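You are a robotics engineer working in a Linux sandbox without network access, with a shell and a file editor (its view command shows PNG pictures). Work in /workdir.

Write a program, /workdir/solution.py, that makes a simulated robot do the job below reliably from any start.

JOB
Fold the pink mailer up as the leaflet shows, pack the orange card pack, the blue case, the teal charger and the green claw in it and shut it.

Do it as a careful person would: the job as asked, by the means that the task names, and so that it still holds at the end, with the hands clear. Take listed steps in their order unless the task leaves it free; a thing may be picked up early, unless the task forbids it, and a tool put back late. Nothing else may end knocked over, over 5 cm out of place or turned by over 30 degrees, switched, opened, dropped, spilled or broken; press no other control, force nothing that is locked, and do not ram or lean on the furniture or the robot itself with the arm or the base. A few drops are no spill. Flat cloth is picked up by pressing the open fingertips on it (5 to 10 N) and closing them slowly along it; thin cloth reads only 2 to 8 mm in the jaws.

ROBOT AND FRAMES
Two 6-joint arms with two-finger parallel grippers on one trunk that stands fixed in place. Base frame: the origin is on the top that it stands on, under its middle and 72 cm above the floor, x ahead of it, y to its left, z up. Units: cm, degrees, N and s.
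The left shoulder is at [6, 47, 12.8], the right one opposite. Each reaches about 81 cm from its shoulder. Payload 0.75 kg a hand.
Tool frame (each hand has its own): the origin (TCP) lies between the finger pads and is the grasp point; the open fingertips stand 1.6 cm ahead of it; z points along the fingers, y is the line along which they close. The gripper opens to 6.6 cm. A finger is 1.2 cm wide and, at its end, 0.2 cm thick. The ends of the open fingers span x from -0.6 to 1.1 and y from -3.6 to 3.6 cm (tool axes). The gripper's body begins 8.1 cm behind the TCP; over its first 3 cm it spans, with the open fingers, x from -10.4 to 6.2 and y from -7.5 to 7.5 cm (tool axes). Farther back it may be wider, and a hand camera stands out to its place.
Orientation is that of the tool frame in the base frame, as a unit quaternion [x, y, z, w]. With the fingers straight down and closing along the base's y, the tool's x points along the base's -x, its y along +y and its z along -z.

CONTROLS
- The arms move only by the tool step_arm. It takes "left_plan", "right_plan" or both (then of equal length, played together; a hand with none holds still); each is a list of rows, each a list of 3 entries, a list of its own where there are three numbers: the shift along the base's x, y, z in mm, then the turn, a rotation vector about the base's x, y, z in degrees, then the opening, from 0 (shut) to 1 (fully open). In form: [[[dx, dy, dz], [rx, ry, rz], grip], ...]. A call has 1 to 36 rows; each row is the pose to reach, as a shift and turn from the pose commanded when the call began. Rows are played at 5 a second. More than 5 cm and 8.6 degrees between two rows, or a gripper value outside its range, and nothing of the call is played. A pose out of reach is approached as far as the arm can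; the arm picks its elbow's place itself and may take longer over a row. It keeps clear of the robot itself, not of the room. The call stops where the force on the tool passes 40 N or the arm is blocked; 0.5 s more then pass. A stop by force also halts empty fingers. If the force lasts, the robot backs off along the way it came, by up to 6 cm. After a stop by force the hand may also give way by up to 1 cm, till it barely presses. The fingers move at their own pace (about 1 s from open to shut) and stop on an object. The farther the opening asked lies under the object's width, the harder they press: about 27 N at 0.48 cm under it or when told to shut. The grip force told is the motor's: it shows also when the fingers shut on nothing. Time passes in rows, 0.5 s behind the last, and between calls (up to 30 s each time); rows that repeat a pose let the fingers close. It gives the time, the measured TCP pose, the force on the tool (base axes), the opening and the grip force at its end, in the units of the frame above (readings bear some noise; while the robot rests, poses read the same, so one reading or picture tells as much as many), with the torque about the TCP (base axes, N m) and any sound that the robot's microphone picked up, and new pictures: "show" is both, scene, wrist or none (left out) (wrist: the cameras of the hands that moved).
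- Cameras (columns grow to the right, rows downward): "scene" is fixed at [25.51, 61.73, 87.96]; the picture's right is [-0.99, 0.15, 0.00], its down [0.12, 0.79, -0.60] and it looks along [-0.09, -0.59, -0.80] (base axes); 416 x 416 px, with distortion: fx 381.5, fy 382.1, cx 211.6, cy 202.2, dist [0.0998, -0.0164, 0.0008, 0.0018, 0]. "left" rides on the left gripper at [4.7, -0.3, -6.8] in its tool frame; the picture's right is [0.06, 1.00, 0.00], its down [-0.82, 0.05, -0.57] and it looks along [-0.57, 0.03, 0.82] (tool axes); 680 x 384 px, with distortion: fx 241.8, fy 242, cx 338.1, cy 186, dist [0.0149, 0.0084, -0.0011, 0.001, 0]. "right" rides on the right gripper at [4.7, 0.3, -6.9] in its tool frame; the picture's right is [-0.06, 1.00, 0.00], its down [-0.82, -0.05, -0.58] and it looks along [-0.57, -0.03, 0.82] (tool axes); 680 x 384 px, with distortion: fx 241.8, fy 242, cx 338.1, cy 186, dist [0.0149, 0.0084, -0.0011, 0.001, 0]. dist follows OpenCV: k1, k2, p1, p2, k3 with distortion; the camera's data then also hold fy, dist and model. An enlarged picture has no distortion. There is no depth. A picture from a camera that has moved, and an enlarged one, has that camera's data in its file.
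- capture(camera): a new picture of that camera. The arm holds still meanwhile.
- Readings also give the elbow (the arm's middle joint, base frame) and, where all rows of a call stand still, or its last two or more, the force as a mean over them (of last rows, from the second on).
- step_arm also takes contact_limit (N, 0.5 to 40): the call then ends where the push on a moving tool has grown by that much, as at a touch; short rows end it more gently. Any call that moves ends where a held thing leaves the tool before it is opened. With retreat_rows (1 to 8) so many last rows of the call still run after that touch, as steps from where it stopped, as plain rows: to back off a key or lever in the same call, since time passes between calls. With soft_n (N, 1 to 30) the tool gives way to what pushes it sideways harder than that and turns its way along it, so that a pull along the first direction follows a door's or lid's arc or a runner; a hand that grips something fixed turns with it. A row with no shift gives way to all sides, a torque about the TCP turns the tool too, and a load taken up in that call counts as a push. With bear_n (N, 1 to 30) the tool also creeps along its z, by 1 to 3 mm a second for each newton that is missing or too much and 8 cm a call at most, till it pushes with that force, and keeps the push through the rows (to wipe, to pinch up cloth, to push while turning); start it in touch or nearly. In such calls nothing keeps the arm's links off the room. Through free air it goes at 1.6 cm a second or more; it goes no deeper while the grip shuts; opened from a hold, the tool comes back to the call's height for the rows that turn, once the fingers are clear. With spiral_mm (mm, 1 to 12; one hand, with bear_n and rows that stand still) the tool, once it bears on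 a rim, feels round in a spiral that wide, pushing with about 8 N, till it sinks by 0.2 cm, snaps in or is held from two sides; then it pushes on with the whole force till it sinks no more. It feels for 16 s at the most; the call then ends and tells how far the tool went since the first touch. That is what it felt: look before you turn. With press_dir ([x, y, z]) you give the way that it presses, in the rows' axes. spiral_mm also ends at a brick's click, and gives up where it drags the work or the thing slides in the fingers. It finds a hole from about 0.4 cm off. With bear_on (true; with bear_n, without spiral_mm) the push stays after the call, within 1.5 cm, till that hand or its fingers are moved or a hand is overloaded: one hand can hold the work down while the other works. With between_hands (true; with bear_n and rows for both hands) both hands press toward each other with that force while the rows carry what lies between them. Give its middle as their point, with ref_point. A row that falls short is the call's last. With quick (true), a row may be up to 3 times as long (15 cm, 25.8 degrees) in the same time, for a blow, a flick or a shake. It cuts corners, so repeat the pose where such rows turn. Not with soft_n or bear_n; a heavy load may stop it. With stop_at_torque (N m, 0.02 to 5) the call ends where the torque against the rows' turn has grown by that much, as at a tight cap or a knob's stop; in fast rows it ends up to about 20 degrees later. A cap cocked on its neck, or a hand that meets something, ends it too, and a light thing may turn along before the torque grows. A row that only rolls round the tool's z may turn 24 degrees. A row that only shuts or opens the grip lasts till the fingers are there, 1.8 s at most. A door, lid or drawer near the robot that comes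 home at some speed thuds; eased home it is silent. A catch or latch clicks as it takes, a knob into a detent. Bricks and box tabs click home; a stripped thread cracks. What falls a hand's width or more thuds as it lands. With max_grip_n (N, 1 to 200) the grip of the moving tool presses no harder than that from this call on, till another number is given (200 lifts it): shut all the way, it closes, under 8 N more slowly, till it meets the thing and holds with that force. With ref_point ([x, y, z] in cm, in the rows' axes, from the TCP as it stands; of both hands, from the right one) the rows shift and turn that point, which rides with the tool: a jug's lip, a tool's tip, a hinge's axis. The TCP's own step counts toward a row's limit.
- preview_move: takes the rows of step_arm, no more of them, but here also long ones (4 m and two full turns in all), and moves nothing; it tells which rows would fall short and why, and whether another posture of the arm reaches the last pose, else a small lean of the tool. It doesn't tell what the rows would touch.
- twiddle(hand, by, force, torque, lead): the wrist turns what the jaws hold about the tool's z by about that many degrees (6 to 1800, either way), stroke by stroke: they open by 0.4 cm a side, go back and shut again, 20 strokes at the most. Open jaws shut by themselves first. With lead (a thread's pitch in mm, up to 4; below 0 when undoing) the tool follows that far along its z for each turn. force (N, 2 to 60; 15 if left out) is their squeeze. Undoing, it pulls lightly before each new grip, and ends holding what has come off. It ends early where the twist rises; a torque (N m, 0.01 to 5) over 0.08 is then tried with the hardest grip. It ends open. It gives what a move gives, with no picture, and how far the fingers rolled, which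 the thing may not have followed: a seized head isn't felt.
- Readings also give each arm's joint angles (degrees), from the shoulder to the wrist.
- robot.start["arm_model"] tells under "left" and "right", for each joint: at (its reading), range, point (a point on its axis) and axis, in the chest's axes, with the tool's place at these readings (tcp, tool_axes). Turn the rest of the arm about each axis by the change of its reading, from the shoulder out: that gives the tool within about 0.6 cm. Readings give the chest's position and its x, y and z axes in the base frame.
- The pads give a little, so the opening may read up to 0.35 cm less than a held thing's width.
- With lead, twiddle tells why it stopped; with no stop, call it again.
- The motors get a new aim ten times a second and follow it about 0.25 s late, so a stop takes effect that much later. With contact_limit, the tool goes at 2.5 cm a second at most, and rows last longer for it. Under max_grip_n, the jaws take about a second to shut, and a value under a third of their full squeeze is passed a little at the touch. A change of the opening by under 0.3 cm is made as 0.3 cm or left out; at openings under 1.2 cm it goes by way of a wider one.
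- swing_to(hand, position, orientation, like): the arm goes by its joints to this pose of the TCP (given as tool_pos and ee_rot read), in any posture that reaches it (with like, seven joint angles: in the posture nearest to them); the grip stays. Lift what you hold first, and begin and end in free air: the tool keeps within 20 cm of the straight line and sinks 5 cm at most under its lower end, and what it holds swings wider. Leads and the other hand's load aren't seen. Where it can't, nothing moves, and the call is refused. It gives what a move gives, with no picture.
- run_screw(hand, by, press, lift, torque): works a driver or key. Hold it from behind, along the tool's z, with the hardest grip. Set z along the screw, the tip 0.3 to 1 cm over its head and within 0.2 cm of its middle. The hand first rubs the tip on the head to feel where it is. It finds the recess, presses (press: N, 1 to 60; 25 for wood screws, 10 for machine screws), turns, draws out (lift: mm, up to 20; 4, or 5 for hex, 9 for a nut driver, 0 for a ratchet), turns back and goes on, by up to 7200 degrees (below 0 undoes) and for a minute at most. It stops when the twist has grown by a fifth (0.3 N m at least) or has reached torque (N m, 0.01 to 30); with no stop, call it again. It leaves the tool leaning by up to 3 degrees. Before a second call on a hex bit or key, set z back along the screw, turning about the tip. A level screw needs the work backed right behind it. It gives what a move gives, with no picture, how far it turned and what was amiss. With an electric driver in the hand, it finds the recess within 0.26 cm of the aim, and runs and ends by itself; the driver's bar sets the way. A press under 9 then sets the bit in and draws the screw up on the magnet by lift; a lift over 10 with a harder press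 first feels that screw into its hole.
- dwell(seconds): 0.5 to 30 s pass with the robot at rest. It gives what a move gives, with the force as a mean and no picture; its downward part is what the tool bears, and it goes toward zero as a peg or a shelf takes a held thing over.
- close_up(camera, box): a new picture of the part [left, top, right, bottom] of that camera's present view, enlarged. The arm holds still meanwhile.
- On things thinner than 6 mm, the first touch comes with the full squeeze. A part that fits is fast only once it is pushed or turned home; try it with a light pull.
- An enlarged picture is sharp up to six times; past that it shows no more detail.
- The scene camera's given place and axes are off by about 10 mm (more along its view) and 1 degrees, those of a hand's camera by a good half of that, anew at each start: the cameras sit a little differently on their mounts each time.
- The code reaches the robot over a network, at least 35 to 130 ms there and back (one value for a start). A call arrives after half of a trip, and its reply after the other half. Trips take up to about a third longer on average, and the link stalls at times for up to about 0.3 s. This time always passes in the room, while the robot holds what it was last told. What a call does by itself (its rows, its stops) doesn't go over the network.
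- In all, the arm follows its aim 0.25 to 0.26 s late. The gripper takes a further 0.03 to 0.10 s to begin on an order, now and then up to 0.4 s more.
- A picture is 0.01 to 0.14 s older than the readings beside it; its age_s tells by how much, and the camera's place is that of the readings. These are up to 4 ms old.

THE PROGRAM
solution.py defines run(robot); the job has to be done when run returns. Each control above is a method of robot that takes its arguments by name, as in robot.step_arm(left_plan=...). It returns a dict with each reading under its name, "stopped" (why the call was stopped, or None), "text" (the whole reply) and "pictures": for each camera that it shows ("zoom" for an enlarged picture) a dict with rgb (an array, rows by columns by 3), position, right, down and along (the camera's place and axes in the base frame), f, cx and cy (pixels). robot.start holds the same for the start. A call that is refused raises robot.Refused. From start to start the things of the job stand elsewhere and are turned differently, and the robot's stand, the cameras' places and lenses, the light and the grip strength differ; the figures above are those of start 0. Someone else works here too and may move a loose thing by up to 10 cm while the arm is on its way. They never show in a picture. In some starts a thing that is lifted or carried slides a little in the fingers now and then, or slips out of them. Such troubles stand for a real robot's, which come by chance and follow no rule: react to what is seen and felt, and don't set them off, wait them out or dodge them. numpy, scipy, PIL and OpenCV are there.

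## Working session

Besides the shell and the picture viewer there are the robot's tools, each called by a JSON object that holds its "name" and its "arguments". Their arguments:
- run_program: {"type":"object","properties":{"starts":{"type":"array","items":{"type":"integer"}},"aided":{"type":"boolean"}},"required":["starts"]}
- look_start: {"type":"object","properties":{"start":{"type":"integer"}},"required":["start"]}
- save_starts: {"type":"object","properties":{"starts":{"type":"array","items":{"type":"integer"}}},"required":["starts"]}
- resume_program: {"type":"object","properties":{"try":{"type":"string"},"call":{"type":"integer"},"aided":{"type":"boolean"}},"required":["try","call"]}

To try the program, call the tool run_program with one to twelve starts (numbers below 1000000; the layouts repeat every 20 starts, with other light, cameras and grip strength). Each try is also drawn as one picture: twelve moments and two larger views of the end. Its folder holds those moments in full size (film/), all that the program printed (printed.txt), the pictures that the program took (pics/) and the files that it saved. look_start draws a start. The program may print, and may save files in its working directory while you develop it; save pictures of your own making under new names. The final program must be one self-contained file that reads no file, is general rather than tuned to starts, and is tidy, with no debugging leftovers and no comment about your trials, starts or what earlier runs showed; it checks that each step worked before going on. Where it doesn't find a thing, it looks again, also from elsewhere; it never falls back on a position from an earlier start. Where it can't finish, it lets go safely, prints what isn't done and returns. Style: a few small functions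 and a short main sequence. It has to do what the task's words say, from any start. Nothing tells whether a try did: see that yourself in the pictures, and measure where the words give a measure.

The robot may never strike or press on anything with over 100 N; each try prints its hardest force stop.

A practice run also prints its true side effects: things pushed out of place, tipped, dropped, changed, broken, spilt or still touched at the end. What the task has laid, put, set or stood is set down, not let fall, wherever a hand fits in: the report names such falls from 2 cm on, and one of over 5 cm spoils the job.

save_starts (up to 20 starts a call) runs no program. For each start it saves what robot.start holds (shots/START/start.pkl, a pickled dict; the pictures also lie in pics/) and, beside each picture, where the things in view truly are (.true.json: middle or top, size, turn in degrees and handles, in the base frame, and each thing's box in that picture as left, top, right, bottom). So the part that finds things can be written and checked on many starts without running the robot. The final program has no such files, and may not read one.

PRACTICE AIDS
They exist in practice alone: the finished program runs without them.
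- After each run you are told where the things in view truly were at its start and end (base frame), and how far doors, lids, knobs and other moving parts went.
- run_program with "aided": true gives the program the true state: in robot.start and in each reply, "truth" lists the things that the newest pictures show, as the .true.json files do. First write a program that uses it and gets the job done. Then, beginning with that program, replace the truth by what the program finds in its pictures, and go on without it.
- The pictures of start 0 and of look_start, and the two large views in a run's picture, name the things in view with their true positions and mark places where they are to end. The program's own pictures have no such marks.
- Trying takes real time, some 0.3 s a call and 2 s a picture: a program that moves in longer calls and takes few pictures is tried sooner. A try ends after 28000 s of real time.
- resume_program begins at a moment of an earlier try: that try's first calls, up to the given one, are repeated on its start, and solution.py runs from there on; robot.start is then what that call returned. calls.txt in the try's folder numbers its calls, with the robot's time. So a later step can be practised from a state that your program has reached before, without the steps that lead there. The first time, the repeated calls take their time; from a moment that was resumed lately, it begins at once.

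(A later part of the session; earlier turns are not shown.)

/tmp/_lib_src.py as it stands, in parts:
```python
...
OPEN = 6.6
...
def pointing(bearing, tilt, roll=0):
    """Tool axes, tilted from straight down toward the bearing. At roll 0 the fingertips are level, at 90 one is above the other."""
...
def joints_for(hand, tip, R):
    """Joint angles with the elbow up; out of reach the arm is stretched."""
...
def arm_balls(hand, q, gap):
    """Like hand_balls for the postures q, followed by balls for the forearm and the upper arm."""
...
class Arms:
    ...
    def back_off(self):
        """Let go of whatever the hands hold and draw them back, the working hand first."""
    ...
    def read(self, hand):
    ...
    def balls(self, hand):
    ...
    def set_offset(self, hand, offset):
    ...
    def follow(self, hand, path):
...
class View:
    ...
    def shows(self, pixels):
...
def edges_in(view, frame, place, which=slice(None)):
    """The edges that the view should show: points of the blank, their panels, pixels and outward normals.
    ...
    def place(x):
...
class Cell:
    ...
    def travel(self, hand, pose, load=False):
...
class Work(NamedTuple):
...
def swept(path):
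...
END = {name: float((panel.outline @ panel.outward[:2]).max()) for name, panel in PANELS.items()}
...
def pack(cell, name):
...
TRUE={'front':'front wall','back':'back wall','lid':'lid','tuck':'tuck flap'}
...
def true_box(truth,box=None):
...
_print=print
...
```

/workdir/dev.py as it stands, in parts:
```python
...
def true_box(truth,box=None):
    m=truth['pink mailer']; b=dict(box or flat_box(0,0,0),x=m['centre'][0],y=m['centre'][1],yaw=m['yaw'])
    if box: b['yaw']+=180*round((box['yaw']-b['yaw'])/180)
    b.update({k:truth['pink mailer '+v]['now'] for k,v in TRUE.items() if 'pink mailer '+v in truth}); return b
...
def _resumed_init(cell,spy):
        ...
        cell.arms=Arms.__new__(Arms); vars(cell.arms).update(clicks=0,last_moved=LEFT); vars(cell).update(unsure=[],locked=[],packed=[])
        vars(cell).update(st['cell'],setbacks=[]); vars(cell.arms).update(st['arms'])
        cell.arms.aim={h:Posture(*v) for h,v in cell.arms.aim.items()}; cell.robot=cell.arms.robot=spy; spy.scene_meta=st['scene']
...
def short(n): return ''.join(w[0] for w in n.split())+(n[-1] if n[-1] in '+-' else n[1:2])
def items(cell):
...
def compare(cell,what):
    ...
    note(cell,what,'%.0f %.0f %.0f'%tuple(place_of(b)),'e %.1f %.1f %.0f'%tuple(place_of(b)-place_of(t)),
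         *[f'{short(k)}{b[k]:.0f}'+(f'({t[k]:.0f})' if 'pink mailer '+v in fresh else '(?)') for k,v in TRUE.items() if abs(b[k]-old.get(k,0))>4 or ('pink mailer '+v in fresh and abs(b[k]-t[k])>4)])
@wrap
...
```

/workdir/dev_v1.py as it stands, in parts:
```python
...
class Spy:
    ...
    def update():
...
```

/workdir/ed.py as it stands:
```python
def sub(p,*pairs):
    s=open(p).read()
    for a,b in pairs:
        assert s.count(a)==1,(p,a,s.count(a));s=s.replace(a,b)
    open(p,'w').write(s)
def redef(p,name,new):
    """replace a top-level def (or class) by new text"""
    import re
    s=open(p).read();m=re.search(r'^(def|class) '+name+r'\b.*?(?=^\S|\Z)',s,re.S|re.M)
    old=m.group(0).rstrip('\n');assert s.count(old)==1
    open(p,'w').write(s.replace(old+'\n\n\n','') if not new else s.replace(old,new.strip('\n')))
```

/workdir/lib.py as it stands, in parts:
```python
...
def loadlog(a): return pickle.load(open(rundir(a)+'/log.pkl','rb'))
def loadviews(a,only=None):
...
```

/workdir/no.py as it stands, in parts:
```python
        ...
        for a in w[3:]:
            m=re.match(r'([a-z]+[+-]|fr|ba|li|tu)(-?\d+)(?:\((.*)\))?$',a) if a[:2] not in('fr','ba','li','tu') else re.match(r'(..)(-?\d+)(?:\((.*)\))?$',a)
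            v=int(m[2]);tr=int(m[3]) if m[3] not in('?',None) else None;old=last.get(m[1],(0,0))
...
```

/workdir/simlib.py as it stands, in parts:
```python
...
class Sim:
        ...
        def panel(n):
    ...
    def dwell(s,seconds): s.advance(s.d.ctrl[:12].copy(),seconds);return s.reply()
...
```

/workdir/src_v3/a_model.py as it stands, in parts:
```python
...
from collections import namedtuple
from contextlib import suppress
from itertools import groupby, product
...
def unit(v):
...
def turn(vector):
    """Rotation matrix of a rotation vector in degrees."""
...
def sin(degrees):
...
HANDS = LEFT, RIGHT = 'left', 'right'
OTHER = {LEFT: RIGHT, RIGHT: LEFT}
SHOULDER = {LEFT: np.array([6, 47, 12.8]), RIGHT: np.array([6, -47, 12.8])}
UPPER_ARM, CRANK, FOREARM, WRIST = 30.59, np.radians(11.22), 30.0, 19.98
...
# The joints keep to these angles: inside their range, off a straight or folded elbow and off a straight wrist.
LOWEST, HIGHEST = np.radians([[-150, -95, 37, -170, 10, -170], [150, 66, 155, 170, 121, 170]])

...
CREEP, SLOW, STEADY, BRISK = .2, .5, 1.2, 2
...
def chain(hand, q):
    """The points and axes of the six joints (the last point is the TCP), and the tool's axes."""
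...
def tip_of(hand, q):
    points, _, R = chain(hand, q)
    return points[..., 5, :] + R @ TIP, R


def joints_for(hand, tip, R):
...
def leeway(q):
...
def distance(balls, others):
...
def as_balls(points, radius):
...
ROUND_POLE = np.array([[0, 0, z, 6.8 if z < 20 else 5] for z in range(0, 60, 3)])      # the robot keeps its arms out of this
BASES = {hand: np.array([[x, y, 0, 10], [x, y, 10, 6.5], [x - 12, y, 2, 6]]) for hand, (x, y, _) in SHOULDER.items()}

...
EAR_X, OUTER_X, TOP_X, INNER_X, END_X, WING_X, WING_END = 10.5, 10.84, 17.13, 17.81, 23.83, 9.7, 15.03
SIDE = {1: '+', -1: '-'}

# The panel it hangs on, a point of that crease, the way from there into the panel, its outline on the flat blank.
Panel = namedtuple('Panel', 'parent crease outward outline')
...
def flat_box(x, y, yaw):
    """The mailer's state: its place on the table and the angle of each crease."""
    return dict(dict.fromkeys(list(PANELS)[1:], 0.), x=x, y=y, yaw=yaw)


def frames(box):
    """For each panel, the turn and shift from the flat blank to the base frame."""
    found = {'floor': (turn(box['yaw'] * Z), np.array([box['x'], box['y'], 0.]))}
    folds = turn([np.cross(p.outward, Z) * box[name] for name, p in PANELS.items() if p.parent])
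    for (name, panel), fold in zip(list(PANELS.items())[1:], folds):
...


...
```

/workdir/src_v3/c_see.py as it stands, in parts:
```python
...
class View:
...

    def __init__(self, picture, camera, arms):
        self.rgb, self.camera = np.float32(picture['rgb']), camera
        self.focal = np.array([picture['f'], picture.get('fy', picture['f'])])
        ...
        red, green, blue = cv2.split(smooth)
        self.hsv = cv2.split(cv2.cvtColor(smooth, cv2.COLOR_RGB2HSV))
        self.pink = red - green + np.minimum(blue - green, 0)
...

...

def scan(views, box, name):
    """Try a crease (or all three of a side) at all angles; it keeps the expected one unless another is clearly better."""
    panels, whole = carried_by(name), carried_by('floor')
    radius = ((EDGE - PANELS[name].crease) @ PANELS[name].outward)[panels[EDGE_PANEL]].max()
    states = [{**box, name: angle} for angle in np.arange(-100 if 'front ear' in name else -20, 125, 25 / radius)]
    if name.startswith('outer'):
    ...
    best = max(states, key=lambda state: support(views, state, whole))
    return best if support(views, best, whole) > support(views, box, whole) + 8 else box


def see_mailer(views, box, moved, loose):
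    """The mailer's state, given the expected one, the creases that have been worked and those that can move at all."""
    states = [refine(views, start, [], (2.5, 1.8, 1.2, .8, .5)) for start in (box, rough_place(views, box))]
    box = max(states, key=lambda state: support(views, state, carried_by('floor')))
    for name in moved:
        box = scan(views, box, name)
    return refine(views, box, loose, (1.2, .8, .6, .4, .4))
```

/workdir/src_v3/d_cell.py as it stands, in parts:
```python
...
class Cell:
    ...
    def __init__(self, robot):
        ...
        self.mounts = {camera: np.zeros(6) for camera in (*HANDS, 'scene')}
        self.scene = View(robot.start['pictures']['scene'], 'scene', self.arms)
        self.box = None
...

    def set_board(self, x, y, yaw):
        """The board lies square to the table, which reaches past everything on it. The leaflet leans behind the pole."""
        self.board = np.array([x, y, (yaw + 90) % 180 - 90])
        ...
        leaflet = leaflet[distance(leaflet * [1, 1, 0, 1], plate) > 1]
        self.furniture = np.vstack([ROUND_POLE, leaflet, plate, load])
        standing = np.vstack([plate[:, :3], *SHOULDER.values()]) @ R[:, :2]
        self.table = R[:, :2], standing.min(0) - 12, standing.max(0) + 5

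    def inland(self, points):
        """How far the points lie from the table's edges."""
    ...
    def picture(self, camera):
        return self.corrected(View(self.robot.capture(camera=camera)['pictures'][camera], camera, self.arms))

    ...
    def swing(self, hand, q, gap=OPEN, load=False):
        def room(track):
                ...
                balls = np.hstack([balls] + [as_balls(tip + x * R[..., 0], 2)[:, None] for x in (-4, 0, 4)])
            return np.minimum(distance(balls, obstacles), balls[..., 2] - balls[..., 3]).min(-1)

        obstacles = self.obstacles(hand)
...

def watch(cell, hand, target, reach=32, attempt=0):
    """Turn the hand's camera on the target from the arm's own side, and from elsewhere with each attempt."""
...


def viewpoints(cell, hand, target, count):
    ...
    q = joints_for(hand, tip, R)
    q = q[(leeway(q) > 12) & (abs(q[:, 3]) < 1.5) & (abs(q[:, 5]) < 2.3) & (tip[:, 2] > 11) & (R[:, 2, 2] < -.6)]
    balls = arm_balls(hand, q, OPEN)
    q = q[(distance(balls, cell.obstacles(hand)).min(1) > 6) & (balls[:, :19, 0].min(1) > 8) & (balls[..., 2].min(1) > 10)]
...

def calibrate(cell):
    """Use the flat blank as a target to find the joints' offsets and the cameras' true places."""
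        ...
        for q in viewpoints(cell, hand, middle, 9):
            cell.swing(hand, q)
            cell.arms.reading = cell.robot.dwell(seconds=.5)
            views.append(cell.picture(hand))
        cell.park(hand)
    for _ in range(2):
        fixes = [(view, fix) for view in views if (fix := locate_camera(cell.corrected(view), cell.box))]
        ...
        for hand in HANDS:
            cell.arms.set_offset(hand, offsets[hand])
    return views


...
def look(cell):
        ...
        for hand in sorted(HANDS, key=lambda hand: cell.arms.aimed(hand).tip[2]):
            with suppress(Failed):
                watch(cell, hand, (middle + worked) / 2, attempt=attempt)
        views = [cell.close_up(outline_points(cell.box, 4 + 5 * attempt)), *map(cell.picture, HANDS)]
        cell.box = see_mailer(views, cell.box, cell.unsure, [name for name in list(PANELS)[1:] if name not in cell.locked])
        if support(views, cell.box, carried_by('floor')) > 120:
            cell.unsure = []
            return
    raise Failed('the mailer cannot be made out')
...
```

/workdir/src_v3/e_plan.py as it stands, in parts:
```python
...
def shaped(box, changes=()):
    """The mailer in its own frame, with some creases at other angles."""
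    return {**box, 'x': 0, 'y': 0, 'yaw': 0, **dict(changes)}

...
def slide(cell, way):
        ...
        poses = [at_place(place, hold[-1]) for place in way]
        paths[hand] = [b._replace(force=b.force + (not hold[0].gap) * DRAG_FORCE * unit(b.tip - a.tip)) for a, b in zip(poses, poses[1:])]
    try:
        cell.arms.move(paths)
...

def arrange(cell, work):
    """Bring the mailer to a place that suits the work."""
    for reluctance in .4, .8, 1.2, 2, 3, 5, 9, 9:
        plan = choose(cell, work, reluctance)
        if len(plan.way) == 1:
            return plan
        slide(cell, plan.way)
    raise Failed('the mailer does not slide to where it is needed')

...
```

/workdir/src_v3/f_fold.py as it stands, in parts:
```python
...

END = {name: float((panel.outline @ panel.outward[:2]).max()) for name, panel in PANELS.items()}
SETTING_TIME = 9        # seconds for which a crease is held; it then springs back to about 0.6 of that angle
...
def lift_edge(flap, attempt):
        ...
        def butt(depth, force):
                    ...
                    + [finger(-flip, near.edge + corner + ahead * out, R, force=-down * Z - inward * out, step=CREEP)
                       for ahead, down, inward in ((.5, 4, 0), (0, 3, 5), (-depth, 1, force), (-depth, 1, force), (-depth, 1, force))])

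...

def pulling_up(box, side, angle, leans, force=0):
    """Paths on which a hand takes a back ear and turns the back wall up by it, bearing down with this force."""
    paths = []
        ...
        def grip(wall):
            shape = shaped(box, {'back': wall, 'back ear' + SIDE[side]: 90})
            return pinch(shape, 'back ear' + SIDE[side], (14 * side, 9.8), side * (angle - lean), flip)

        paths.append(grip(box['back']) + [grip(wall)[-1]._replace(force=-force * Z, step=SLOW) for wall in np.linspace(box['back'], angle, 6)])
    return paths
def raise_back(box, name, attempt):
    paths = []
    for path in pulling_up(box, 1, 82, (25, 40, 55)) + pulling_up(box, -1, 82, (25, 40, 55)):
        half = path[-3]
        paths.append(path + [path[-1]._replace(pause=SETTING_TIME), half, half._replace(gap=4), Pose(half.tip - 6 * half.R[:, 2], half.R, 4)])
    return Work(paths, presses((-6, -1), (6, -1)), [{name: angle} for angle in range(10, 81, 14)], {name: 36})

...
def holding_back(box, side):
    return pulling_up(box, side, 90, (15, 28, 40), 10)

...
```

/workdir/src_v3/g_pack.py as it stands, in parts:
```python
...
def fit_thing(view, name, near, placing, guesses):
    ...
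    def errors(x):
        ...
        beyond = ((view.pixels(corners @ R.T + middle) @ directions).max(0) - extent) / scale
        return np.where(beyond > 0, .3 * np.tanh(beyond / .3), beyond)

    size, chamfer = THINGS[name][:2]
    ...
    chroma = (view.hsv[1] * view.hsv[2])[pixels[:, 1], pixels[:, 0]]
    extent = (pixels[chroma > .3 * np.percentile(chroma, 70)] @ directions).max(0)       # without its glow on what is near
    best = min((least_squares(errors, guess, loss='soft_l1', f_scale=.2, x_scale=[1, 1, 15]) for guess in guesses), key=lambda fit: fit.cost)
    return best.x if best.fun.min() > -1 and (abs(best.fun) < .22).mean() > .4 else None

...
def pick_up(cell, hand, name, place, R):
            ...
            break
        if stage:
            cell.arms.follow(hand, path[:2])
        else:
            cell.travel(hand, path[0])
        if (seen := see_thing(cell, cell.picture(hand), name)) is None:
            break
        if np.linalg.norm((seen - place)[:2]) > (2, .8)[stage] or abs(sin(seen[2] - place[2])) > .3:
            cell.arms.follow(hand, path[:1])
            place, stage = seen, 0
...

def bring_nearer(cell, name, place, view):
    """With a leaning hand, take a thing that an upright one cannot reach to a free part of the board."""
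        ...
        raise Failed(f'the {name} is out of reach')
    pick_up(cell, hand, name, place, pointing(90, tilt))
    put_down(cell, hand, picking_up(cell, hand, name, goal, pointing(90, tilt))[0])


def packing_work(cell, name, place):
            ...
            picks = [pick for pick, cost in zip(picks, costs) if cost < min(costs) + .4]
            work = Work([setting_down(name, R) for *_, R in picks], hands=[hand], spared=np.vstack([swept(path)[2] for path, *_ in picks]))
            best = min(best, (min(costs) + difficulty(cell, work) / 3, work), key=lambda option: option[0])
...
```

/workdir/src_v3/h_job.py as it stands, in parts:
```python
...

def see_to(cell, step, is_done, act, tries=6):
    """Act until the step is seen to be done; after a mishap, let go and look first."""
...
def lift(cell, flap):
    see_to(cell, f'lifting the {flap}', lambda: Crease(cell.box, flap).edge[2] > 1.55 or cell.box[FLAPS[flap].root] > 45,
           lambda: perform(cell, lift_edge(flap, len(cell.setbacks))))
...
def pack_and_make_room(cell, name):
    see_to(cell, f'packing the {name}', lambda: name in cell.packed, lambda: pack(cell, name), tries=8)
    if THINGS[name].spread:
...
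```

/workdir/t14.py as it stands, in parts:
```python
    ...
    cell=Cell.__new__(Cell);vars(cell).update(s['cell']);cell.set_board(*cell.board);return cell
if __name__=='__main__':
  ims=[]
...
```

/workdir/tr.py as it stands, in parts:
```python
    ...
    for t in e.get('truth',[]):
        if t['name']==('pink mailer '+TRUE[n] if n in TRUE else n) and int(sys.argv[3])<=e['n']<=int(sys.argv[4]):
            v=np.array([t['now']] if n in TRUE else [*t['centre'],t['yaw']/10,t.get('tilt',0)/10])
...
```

```bash
cd /workdir; python3 - <<'E'
from ed import *
sub('src/a_model.py',
("from contextlib import suppress","from contextlib import contextmanager, suppress"),
("[[-150, -95, 37, -170, 10, -170], [150, 66, 155, 170, 121, 170]]","[[-150, -95, 37, -166, 10, -166], [150, 66, 155, 166, 121, 166]]"),
("""    points, _, R = chain(hand, q)
    share = np.linspace(0, 1, 7)[1:, None]
    centres = np.concatenate([points[..., [a], :] * (1 - share) + points[..., [b], :] * share for a, b in ((4, 2), (2, 1))], -2)
""","""    points, axes, R = chain(hand, q)
    shoulder, elbow, wrist = (points[..., [joint], :] for joint in (1, 2, 4))
    share, corner = np.linspace(0, 1, 7)[1:, None], elbow - np.cross(axes[..., [1], :], elbow - shoulder) * np.sin(CRANK)
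    centres = np.concatenate([a + (b - a) * share for a, b in ((wrist, elbow), (shoulder, corner))], -2)
"""),
("[x, y, 10, 6.5]","[x, y, 12, 8]"),
('''    """The mailer's state: its place on the table and the angle of each crease."""
    return dict(dict.fromkeys(list(PANELS)[1:], 0.), x=x, y=y, yaw=yaw)''','''    """The mailer's state: its place on the table, the angle of each crease, and how far it has tipped over backward."""
    return dict(dict.fromkeys(list(PANELS)[1:], 0.), x=x, y=y, yaw=yaw, tipped=0.)'''),
("""    found = {'floor': (turn(box['yaw'] * Z), np.array([box['x'], box['y'], 0.]))}
""","""    R, tipping = turn([box['yaw'] * Z, -box['tipped'] * X])
    found = {'floor': (R @ tipping, [box['x'], box['y'], 0] + R @ (Y - tipping @ Y) * WALL_Y)}
"""))
sub('src/c_see.py',
("    def __init__(self, picture, camera, arms):\n        self.rgb, self.camera = np.float32(picture['rgb']), camera","    def __init__(self, picture, camera, arms, white=1):\n        self.rgb, self.camera = np.float32(picture['rgb']), camera"),
("cv2.cvtColor(smooth, cv2.COLOR_RGB2HSV)","cv2.cvtColor(np.float32(smooth / white), cv2.COLOR_RGB2HSV)"),
("def scan(views, box, name):","def scan(views, box, name, margin):"),
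("it keeps the expected one unless another is clearly better.","it keeps the expected one unless another is better by the margin."),
("support(views, box, whole) + 8 else box","support(views, box, whole) + margin else box"))
redef('src/c_see.py','see_mailer','''
def see_mailer(views, box, moved, loose):
    """The mailer's state, given the expected one, the creases that have been worked and those that can move at all."""
    guesses, back = [box], min(box['back'], HALF_UP)
    if back > 15 and 'outer+' in loose and 'outer-' in loose:      # nothing holds the back wall up, and the lid's weight can tip the mailer
        guesses += [guess for tipped in (0, back) if (guess := {**box, 'back': back, 'tipped': tipped}) != box]
    states = [refine(views, start, [], (2.5, 1.8, 1.2, .8, .5)) for guess in guesses for start in (guess, rough_place(views, guess))]
    box = max(states, key=lambda state: support(views, state, carried_by('floor')))
    for name in moved:
        box = scan(views, box, name, 8)
    for name in loose:
        if name not in moved and not name.startswith(('top', 'inner')) and support(views, box, carried_by(name)) < -10:
            box = scan(views, box, name, 30)
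    return refine(views, box, loose + ['tipped'] * (box['tipped'] > 0), (1.2, .8, .6, .4, .4))
''')
sub('src/a_model.py',("SIDE = {1: '+', -1: '-'}\n","SIDE = {1: '+', -1: '-'}\nHALF_UP = 40        # where the back wall comes to rest until a side is locked\n"))
sub('src/d_cell.py',
("""        self.scene = View(""","""        self.white = dict.fromkeys(self.mounts, 1)              # the colour in which each camera sees the table
        self.scene = View("""),
("The leaflet leans behind the pole.","The leaflet leans behind the pole, before a wall."),
("""        self.furniture = np.vstack([ROUND_POLE, leaflet, plate, load])
        standing = np.vstack([plate[:, :3], *SHOULDER.values()]) @ R[:, :2]
""","""        standing = np.vstack([plate[:, :3], *SHOULDER.values()]) @ R[:, :2]
        wall = as_balls([R @ [min(standing[:, 0].min() - 14, -28) - 1e4, 0, 30]], 1e4)
        self.furniture = np.vstack([ROUND_POLE, wall, leaflet, plate, load])
"""),
("['pictures'][camera], camera, self.arms))","['pictures'][camera], camera, self.arms, self.white[camera]))"),
("""            return np.minimum(distance(balls, obstacles), balls[..., 2] - balls[..., 3]).min(-1)
""","""            return np.c_[distance(balls, obstacles), distance(balls[:, :19], BASES[hand]), balls[..., 2] - balls[..., 3], 2.5 + leeway(track) / 2].min(1)
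"""),
("""def watch(cell,""",'''@contextmanager
def optional(cell):
    """For a move that the job can do without."""
    try:
        yield
    except Failed:
        cell.arms.back_off()


def watch(cell,'''),
("""            cell.swing(hand, q)
            cell.arms.reading = cell.robot.dwell(seconds=.5)
            views.append(cell.picture(hand))
        cell.park(hand)
""","""            with optional(cell):
                cell.swing(hand, q)
                cell.arms.reading = cell.robot.dwell(seconds=.5)
                views.append(cell.picture(hand))
        with optional(cell):
            cell.park(hand)
"""),
("""            cell.arms.set_offset(hand, offsets[hand])
""","""            cell.arms.set_offset(hand, offsets[hand])
    cell.white.update({hand: table_colour(cell, [view for view in views if view.camera == hand]) for hand in HANDS})
"""),
("""def calibrate(cell):""",'''def table_colour(cell, views):
    """The colour, at a brightness of 1, that the table has round the flat blank."""
    around = (EDGE + 2.5 * EDGE_NORMAL)[RIM]
    around = placed(frames(cell.box), around, EDGE_PANEL[RIM])[panel_at(around) < 0]
    colours = np.vstack([sample(view.rgb, view.pixels(around)[None])[0] for view in views])
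    colours = colours[colours[:, 1] > .7 * np.percentile(colours[:, 1], 90)]
    return np.median(colours / colours.mean(1, keepdims=True), 0)


def calibrate(cell):'''),
("""            with suppress(Failed):
                watch(cell, hand, (middle""","""            with optional(cell):
                watch(cell, hand, (middle"""),
("""        cell.box = see_mailer(views, cell.box, cell.unsure, [name for name in list(PANELS)[1:] if name not in cell.locked])
        if support(views, cell.box, carried_by('floor')) > 120:
            cell.unsure = []
""","""        seen = see_mailer(views, cell.box, cell.unsure, [name for name in list(PANELS)[1:] if name not in cell.locked])
        if support(views, seen, carried_by('floor')) > 120:
            cell.box, cell.unsure = seen, []
"""),
("""(tip[:, 2] > 11) & (R[:, 2, 2] < -.6)]""","""(tip[:, 2] > 11) & (R[:, 2, 2] < -.6)
          & (np.linalg.norm(tip - SHOULDER[hand], axis=1) > 16)]"""))
sub('src/e_plan.py',
("return {**box, 'x': 0, 'y': 0, 'yaw': 0, **dict(changes)}","return {**box, 'x': 0, 'y': 0, 'yaw': 0, 'tipped': 0, **dict(changes)}"),
("""        paths[hand] = [b._replace(force=b.force + (not hold[0].gap) * DRAG_FORCE * unit(b.tip - a.tip)) for a, b in zip(poses, poses[1:])]
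""","""        paths[hand] = [b if hold[0].gap else b._replace(force=b.force + DRAG_FORCE * unit(b.tip - a.tip), step=SLOW) for a, b in zip(poses, poses[1:])]
"""),
("""def arrange(cell, work):""",'''def set_upright(cell):
    """Press down a side that is still flat."""
    holds = presses(*[(x * side, 1) for side in SIDE if cell.box['outer' + SIDE[side]] < cell.box['outer' + SIDE[-side]] + 7 for x in (15, 20)])
    drags = {hand: drag(cell, hand, holds, place_of(cell.box)[None]) for hand in HANDS}
    hand = max(HANDS, key=lambda hand: 9 * drags[hand].count - drags[hand].strain)
    cell.park(OTHER[hand])
    take_hold(cell, hand, drags[hand].hold + letting_go(drags[hand].hold))
    cell.box['tipped'] = 0
    look(cell)


def arrange(cell, work):'''),
("""        plan = choose(cell, work, reluctance)
        if len(plan.way) == 1:
            return plan
        slide(cell, plan.way)
""","""        if cell.box['tipped'] > 10:
            set_upright(cell)
        elif len((plan := choose(cell, work, reluctance)).way) > 1:
            slide(cell, plan.way)
        else:
            return plan
"""))
sub('src/f_fold.py',
("END = {name: float((panel.outline @ panel.outward[:2]).max()) for name, panel in PANELS.items()}","END = {name: END_X if 'inner' in name else float((panel.outline @ panel.outward[:2]).max()) for name, panel in PANELS.items()}"),
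("((.5, 4, 0), (0, 3, 5), (-depth, 1, force), (-depth, 1, force), (-depth, 1, force))])","((.5, 4, 0), (-.15, 4, 4), (-depth, 4, force), (-depth, 1, force), (-depth, 1, force))])"),
("""def pulling_up(box, side, angle, leans, force=0):
    \"\"\"Paths on which a hand takes a back ear and turns the back wall up by it, bearing down with this force.\"\"\"""","""def pulling_up(box, side, leans, force):
    \"\"\"Paths on which a hand takes a back ear and stands the back wall up by it, bearing down with this force.\"\"\""""),
("side * (angle - lean), flip)","side * (90 - lean), flip)"),("np.linspace(box['back'], angle, 6)","np.linspace(box['back'], 90, 6)"),
("""pulling_up(box, 1, 82, (25, 40, 55)) + pulling_up(box, -1, 82, (25, 40, 55)):
        half = path[-3]""","""pulling_up(box, 1, (25, 40, 55, 68), 5) + pulling_up(box, -1, (25, 40, 55, 68), 5):
        half = path[-4]._replace(force=0 * Z)"""),
("range(10, 81, 14)], {name: 36})","range(10, 91, 16)], {name: HALF_UP})"),
("pulling_up(box, side, 90, (15, 28, 40), 10)","pulling_up(box, side, (15, 28, 40), 10)"))
sub('src/h_job.py',
("Crease(cell.box, flap).edge[2] > 1.55 or","Crease(shaped(cell.box), flap).edge[2] > (2.6 if 'inner' in flap else 1.8) or"),
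("tries=6):","tries=8):"),(", lambda: pack(cell, name), tries=8)",", lambda: pack(cell, name))"))
sub('dev.py',("vars(cell).update(st['cell'],setbacks=[]);","cell.white=dict.fromkeys([*HANDS,'scene'],1); vars(cell).update(st['cell'],setbacks=[]); cell.box.setdefault('tipped',0);"),
("    if box: b['yaw']+=","    b['tipped']=m.get('tilt',0)*(m.get('tilt',0)>10)\n    if box: b['yaw']+="),
("*[f'{short(k)}{b[k]:.0f}'+(","*['ti%.0f(%.0f)'%(b['tipped'],t['tipped'])]*bool(b['tipped'] or t['tipped']),*[f'{short(k)}{b[k]:.0f}'+("))
sub('no.py',("('fr','ba','li','tu')","('fr','ba','li','tu','ti')"))
E
grep -n "def lift" -A4 src/h_job.py; cat t8.py | head -30
```

```text
25:def lift(cell, flap):
26-    see_to(cell, f'lifting the {flap}', lambda: Crease(shaped(cell.box), flap).edge[2] > (2.6 if 'inner' in flap else 1.8) or cell.box[FLAPS[flap].root] > 45,
27-           lambda: perform(cell, lift_edge(flap, len(cell.setbacks))))
28-
29-
import sys;args=sys.argv[1:];sys.argv=sys.argv[:1]
exec(open('t7.py').read())
def crop(v,b,H=330):
    p=v.pixels(box_balls(b)[:,:3]);lo=np.maximum(p.min(0)-15,0).astype(int);hi=np.minimum(p.max(0)+15,v.pink.shape[::-1]).astype(int)
    if (hi-lo).min()<20: return np.zeros((H,20,3),"u1")
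    s=min(H/(hi[1]-lo[1]),430/(hi[0]-lo[0]));g=min(3,170/np.percentile(v.rgb[lo[1]:hi[1],lo[0]:hi[0]],90))
    return overlay(v,b,s,g)[int(lo[1]*s):int(hi[1]*s),int(lo[0]*s):int(hi[0]*s)]
if args:
  ims=[]
  for a in args:
    r,n=a.split('/');views=loadviews(r,range(int(n),int(n)+6))[:3];t=true_box(views[-1].truth,views[-1].e['box']);t=refine(views,t,[],(.8,.5))
    ims+=[crop(v,t) for v in views]
  tile(ims,3)
```

```bash
cd /workdir; python3 - <<'E'
from ed import *
sub('src/g_pack.py',
("""        return np.where(beyond > 0, .3 * np.tanh(beyond / .3), beyond)
""","""        return np.where(beyond > 0, .3 * np.tanh(beyond / .3) * in_picture, beyond)
"""),
("""    extent = (pixels[chroma > .3 * np.percentile(chroma, 70)] @ directions).max(0)       # without its glow on what is near
""","""    pixels = pixels[chroma > .3 * np.percentile(chroma, 70)]        # without its glow on what is near
    extent = (pixels @ directions).max(0)
    in_picture = (pixels[~view.shows(pixels)] @ directions).max(0, initial=-np.inf) < extent - 3
"""),
("(abs(best.fun) < .22).mean() > .4 else None","(in_picture & (abs(best.fun) < .22)).sum() > max(5, .4 * in_picture.sum()) else None"),
("""        if stage:
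            cell.arms.follow(hand, path[:2])
        else:
            cell.travel(hand, path[0])
""","""        cell.travel(hand, path[0])
        cell.arms.follow(hand, path[1:1 + stage])
"""),
("""        if np.linalg.norm((seen - place)[:2]) > (2, .8)[stage] or abs(sin(seen[2] - place[2])) > .3:
""","""        seen[2] -= 180 * np.round((seen[2] - place[2]) / 180)
        if (abs((seen - place) @ turn(place[2] * Z)) > [(2, 2, 17), (1.5, .8, 17)][stage]).any():
"""),
("""    pick_up(cell, hand, name, place, pointing(90, tilt))
    put_down(cell, hand, picking_up(cell, hand, name, goal, pointing(90, tilt))[0])
""","""    paths = [picking_up(cell, hand, name, where, pointing(90, tilt))[0] for where in (place, goal)]
    work = packing_work(cell, name, goal) or Work([setting_down(name, R) for R in PACKING_TOOLS])
    arrange(cell, work._replace(spared=low_parts(hand, paths)))
    pick_up(cell, hand, name, place, pointing(90, tilt))
    put_down(cell, hand, paths[1])
"""),
("spared=np.vstack([swept(path)[2] for path, *_ in picks]))","spared=low_parts(hand, [path for path, *_ in picks]))"),
("def bring_nearer(",'''def low_parts(hand, paths):
    """Balls for those parts of an arm that cannot pass over the open lid as it picks a thing up on these paths."""
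    balls = np.vstack([arm_balls(hand, joints_for(hand, *path[2][:2]), OPEN) for path in paths])
    return balls[balls[:, 2] - balls[:, 3] < END['tuck'] - WALL_Y + 1]


def bring_nearer('''))
E
cat > t15.py <<'E'
"""t15.py RUN.START/N...: redo the look that ended at call N (first attempt)"""
import sys;args=sys.argv[1:];sys.argv=sys.argv[:1];exec(open('t14.py').read().split("if __name__")[0])
def looks(r):
    L=loadlog(r);V=loadviews(r)
    for i,v in enumerate(V[:-2]):
        if [x.camera for x in V[i:i+3]]==['scene','left','right'] and V[i+2].e['n']==v.e['n']+2: yield V[i:i+3]
def redo(r,views,moved=None):
    n=views[-1].e['n'];cell=cell_at(r,n-1);b={'tipped':0,**views[0].e['box']};t=true_box(views[-1].truth,b)
    moved=[k for k in TRUE if abs(b[k]-cell.box[k])>.01 and not k.startswith(('top','inner'))] if moved is None else moved;t0=time.time()
    s=see_mailer(views,b,moved,[k for k in list(PANELS)[1:] if k not in cell.locked]);W=carried_by('floor');f=frames(s);N=sum(len(edges_in(v,f,v.place)[0]) for v in views)
    fresh={x['name'] for v in views for x in v.e.get('truth',[])}
    return s,t,'%s %d S%.0f/%d (%.0f)'%(r,n,support(views,s,W),N,support(views,refine(views,t,[],(.8,.5)),W))+' e%.1f,%.1f,%.0f '%tuple(place_of(s)-place_of(t))+' '.join(f"{short(k)}{s[k]:.0f}({t[k]:.0f})" for k in [*TRUE,'tipped'] if (abs(s[k]-t[k])>8 and 'pink mailer '+TRUE.get(k,'') in fresh) or abs(s[k]-b[k])>12)+' %.0fs'%(time.time()-t0)
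for a in args:
    r,n,*m=a.split('/')
    for views in looks(r):
        if n=='all' or int(n.split('-')[0])<=views[-1].e['n']<=int(n.split('-')[-1]): _print(redo(r,views,m or None)[2],flush=True)
E
export OMP_NUM_THREADS=1; python3 t15.py 43.40/380-400/back/outer+ 43.41/660-670 & python3 t15.py 43.47/403-422 43.51/340-358/outer+; wait
```

```text
43.40 391 S945/1749 (965) e-0.8,-1.5,-0 ba40(40) o+31(30) t+40(50) i+40(29) ti40(40) 3s
43.40 395 S-185/1548 (840) e4.4,3.6,19 o+55(30) t+42(50) i+42(29) fe+69(90) o-91(0) t-78(-0) i-78(-0) be-4(88) 5s
43.40 400 S-216/1759 (909) e3.2,4.4,0 ba-12(40) o+91(30) t+72(50) i+72(29) t-86(-0) i-86(-0) 6s
43.41 669 S485/1360 (550) e0.3,-0.1,-0 tu105(-31) 1sTraceback (most recent call last):
  File "/workdir/t15.py", line 16, in <module>
    if n=='all' or int(n.split('-')[0])<=views[-1].e['n']<=int(n.split('-')[-1]): _print(redo(r,views,m or None)[2],flush=True)
                                                                                         ~~~~^^^^^^^^^^^^^^^^^^^
  File "/workdir/t15.py", line 10, in redo
    s=see_mailer(views,b,moved,[k for k in list(PANELS)[1:] if k not in cell.locked]);W=carried_by('floor');f=frames(s);N=sum(len(edges_in(v,f,v.place)[0]) for v in views)
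  File "/tmp/_lib_src.py", line 694, in see_mailer
    return refine(views, box, loose + ['tipped'] * (box['tipped'] > 0), (1.2, .8, .6, .4, .4))
                                      ~~~~~~~~~~~^~~~~~~~~~~~~~~~~~~~~
TypeError: can't multiply sequence by non-int of type 'numpy.bool'
```

```bash
cd /workdir; python3 - <<'E'
from ed import *
sub('src/c_see.py',("['tipped'] * (box['tipped'] > 0)","['tipped'] * bool(box['tipped'])"),("np.arange(-100 if 'front ear' in name else -20, 125, 25 / radius)","np.arange(-100 if box.get(PANELS[name].parent, 0) > 60 else -20, 125, 25 / radius)"))
E
export OMP_NUM_THREADS=1; python3 t15.py 43.41/660-740 43.42/all > /tmp/o1 & python3 t15.py 43.47/403-415 43.51/340-352/outer+ 43.59/all > /tmp/o2; wait; cat /tmp/o1 /tmp/o2 | awk '{split($3,a,/[S\/]/); if (a[2]/a[3]<.3 || NF>6) print}' | cut -c1-150 | head -50; cat /tmp/o1 /tmp/o2 | awk '{split($3,a,/[S\/]/); printf "%.1f\n", a[2]/a[3]}' | sort -n | uniq -c
```

```text
43.41 669 S485/1360 (550) e0.3,-0.1,-0 tu105(-31) 1s
43.41 683 S462/1283 (557) e0.3,-0.1,-0 tu-0(-31) 1s
43.41 720 S458/1290 (546) e0.3,-0.1,-0 tu-1(-31) 1s
43.41 731 S130/946 (246) e0.3,-0.1,-1 tu-2(-31) 1s
43.47 413 S758/1625 (766) e0.8,0.6,0 ti31(31) 1s
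43.51 350 S571/1448 (656) e0.4,-0.2,-0 tu28(0) ti25(25) 3s
43.59 146 S434/1542 (438) e0.5,-0.1,0  1s
43.59 170 S609/1463 (610) e0.6,-0.1,0 fe+-37(-37) fe--37(-37) 1s
43.59 426 S436/1370 (433) e0.6,-0.2,0 o-1(0) 4s
43.59 470 S577/1460 (570) e0.6,-0.1,-0 t-90(81) i-90(98) 4s
43.59 481 S439/1466 (435) e0.5,-0.1,0 t-90(81) 1s
43.59 492 S509/1523 (481) e0.5,-0.1,-0 t-90(81) 1s
43.59 502 S425/1192 (422) e0.5,-0.2,0 t-90(81) i-90(99) 0s
43.59 519 S508/1560 (498) e0.6,-0.1,0 t-90(81) 0s
43.59 532 S509/1559 (505) e0.6,-0.2,0 o+1(0) t-90(81) 2s
43.59 545 S511/1551 (506) e0.6,-0.2,0 t-90(81) 2s
43.59 556 S402/1027 (397) e0.5,-0.2,0 t-90(81) i-90(99) 0s
43.59 565 S419/1030 (416) e0.5,-0.2,0 t-90(81) i-90(99) 0s
43.59 576 S606/1494 (603) e0.6,0.1,-0 t-90(81) i-90(99) 1s
43.59 595 S523/1366 (529) e0.6,0.0,0 t-90(81) 2s
43.59 608 S620/1549 (599) e0.5,-0.0,0 t-90(81) 1s
43.59 621 S657/1447 (661) e0.5,-0.1,0 t-90(81) i-90(99) 1s
43.59 632 S642/1444 (647) e0.5,-0.1,-0 t-90(81) i-90(99) 1s
43.59 654 S649/1445 (643) e0.5,-0.1,-0 t-90(81) i-90(99) 0s
43.59 667 S656/1446 (652) e0.5,-0.1,-0 t-90(81) i-90(99) 1s
43.59 681 S648/1379 (626) e0.6,-0.2,1 t-90(81) 1s
43.59 695 S672/1379 (653) e0.6,-0.2,1 t-90(81) 1s
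43.59 713 S672/1380 (658) e0.6,-0.1,1 t-90(81) 0s
43.59 726 S671/1379 (655) e0.6,-0.1,1 t-90(81) 0s
43.59 744 S675/1382 (656) e0.6,-0.2,1 t-90(81) 1s
43.59 757 S580/1553 (556) e0.6,-0.2,1 t-90(80) i-90(99) 1s
43.59 772 S551/1539 (530) e0.6,-0.1,1 t-90(80) i-90(99) 0s
43.59 785 S557/1543 (537) e0.6,-0.1,1 t-90(80) i-90(99) 1s
43.59 802 S570/1546 (544) e0.6,-0.2,1 t-90(80) i-90(99) 1s
      1 0.1
     16 0.3
     32 0.4
      8 0.5
```

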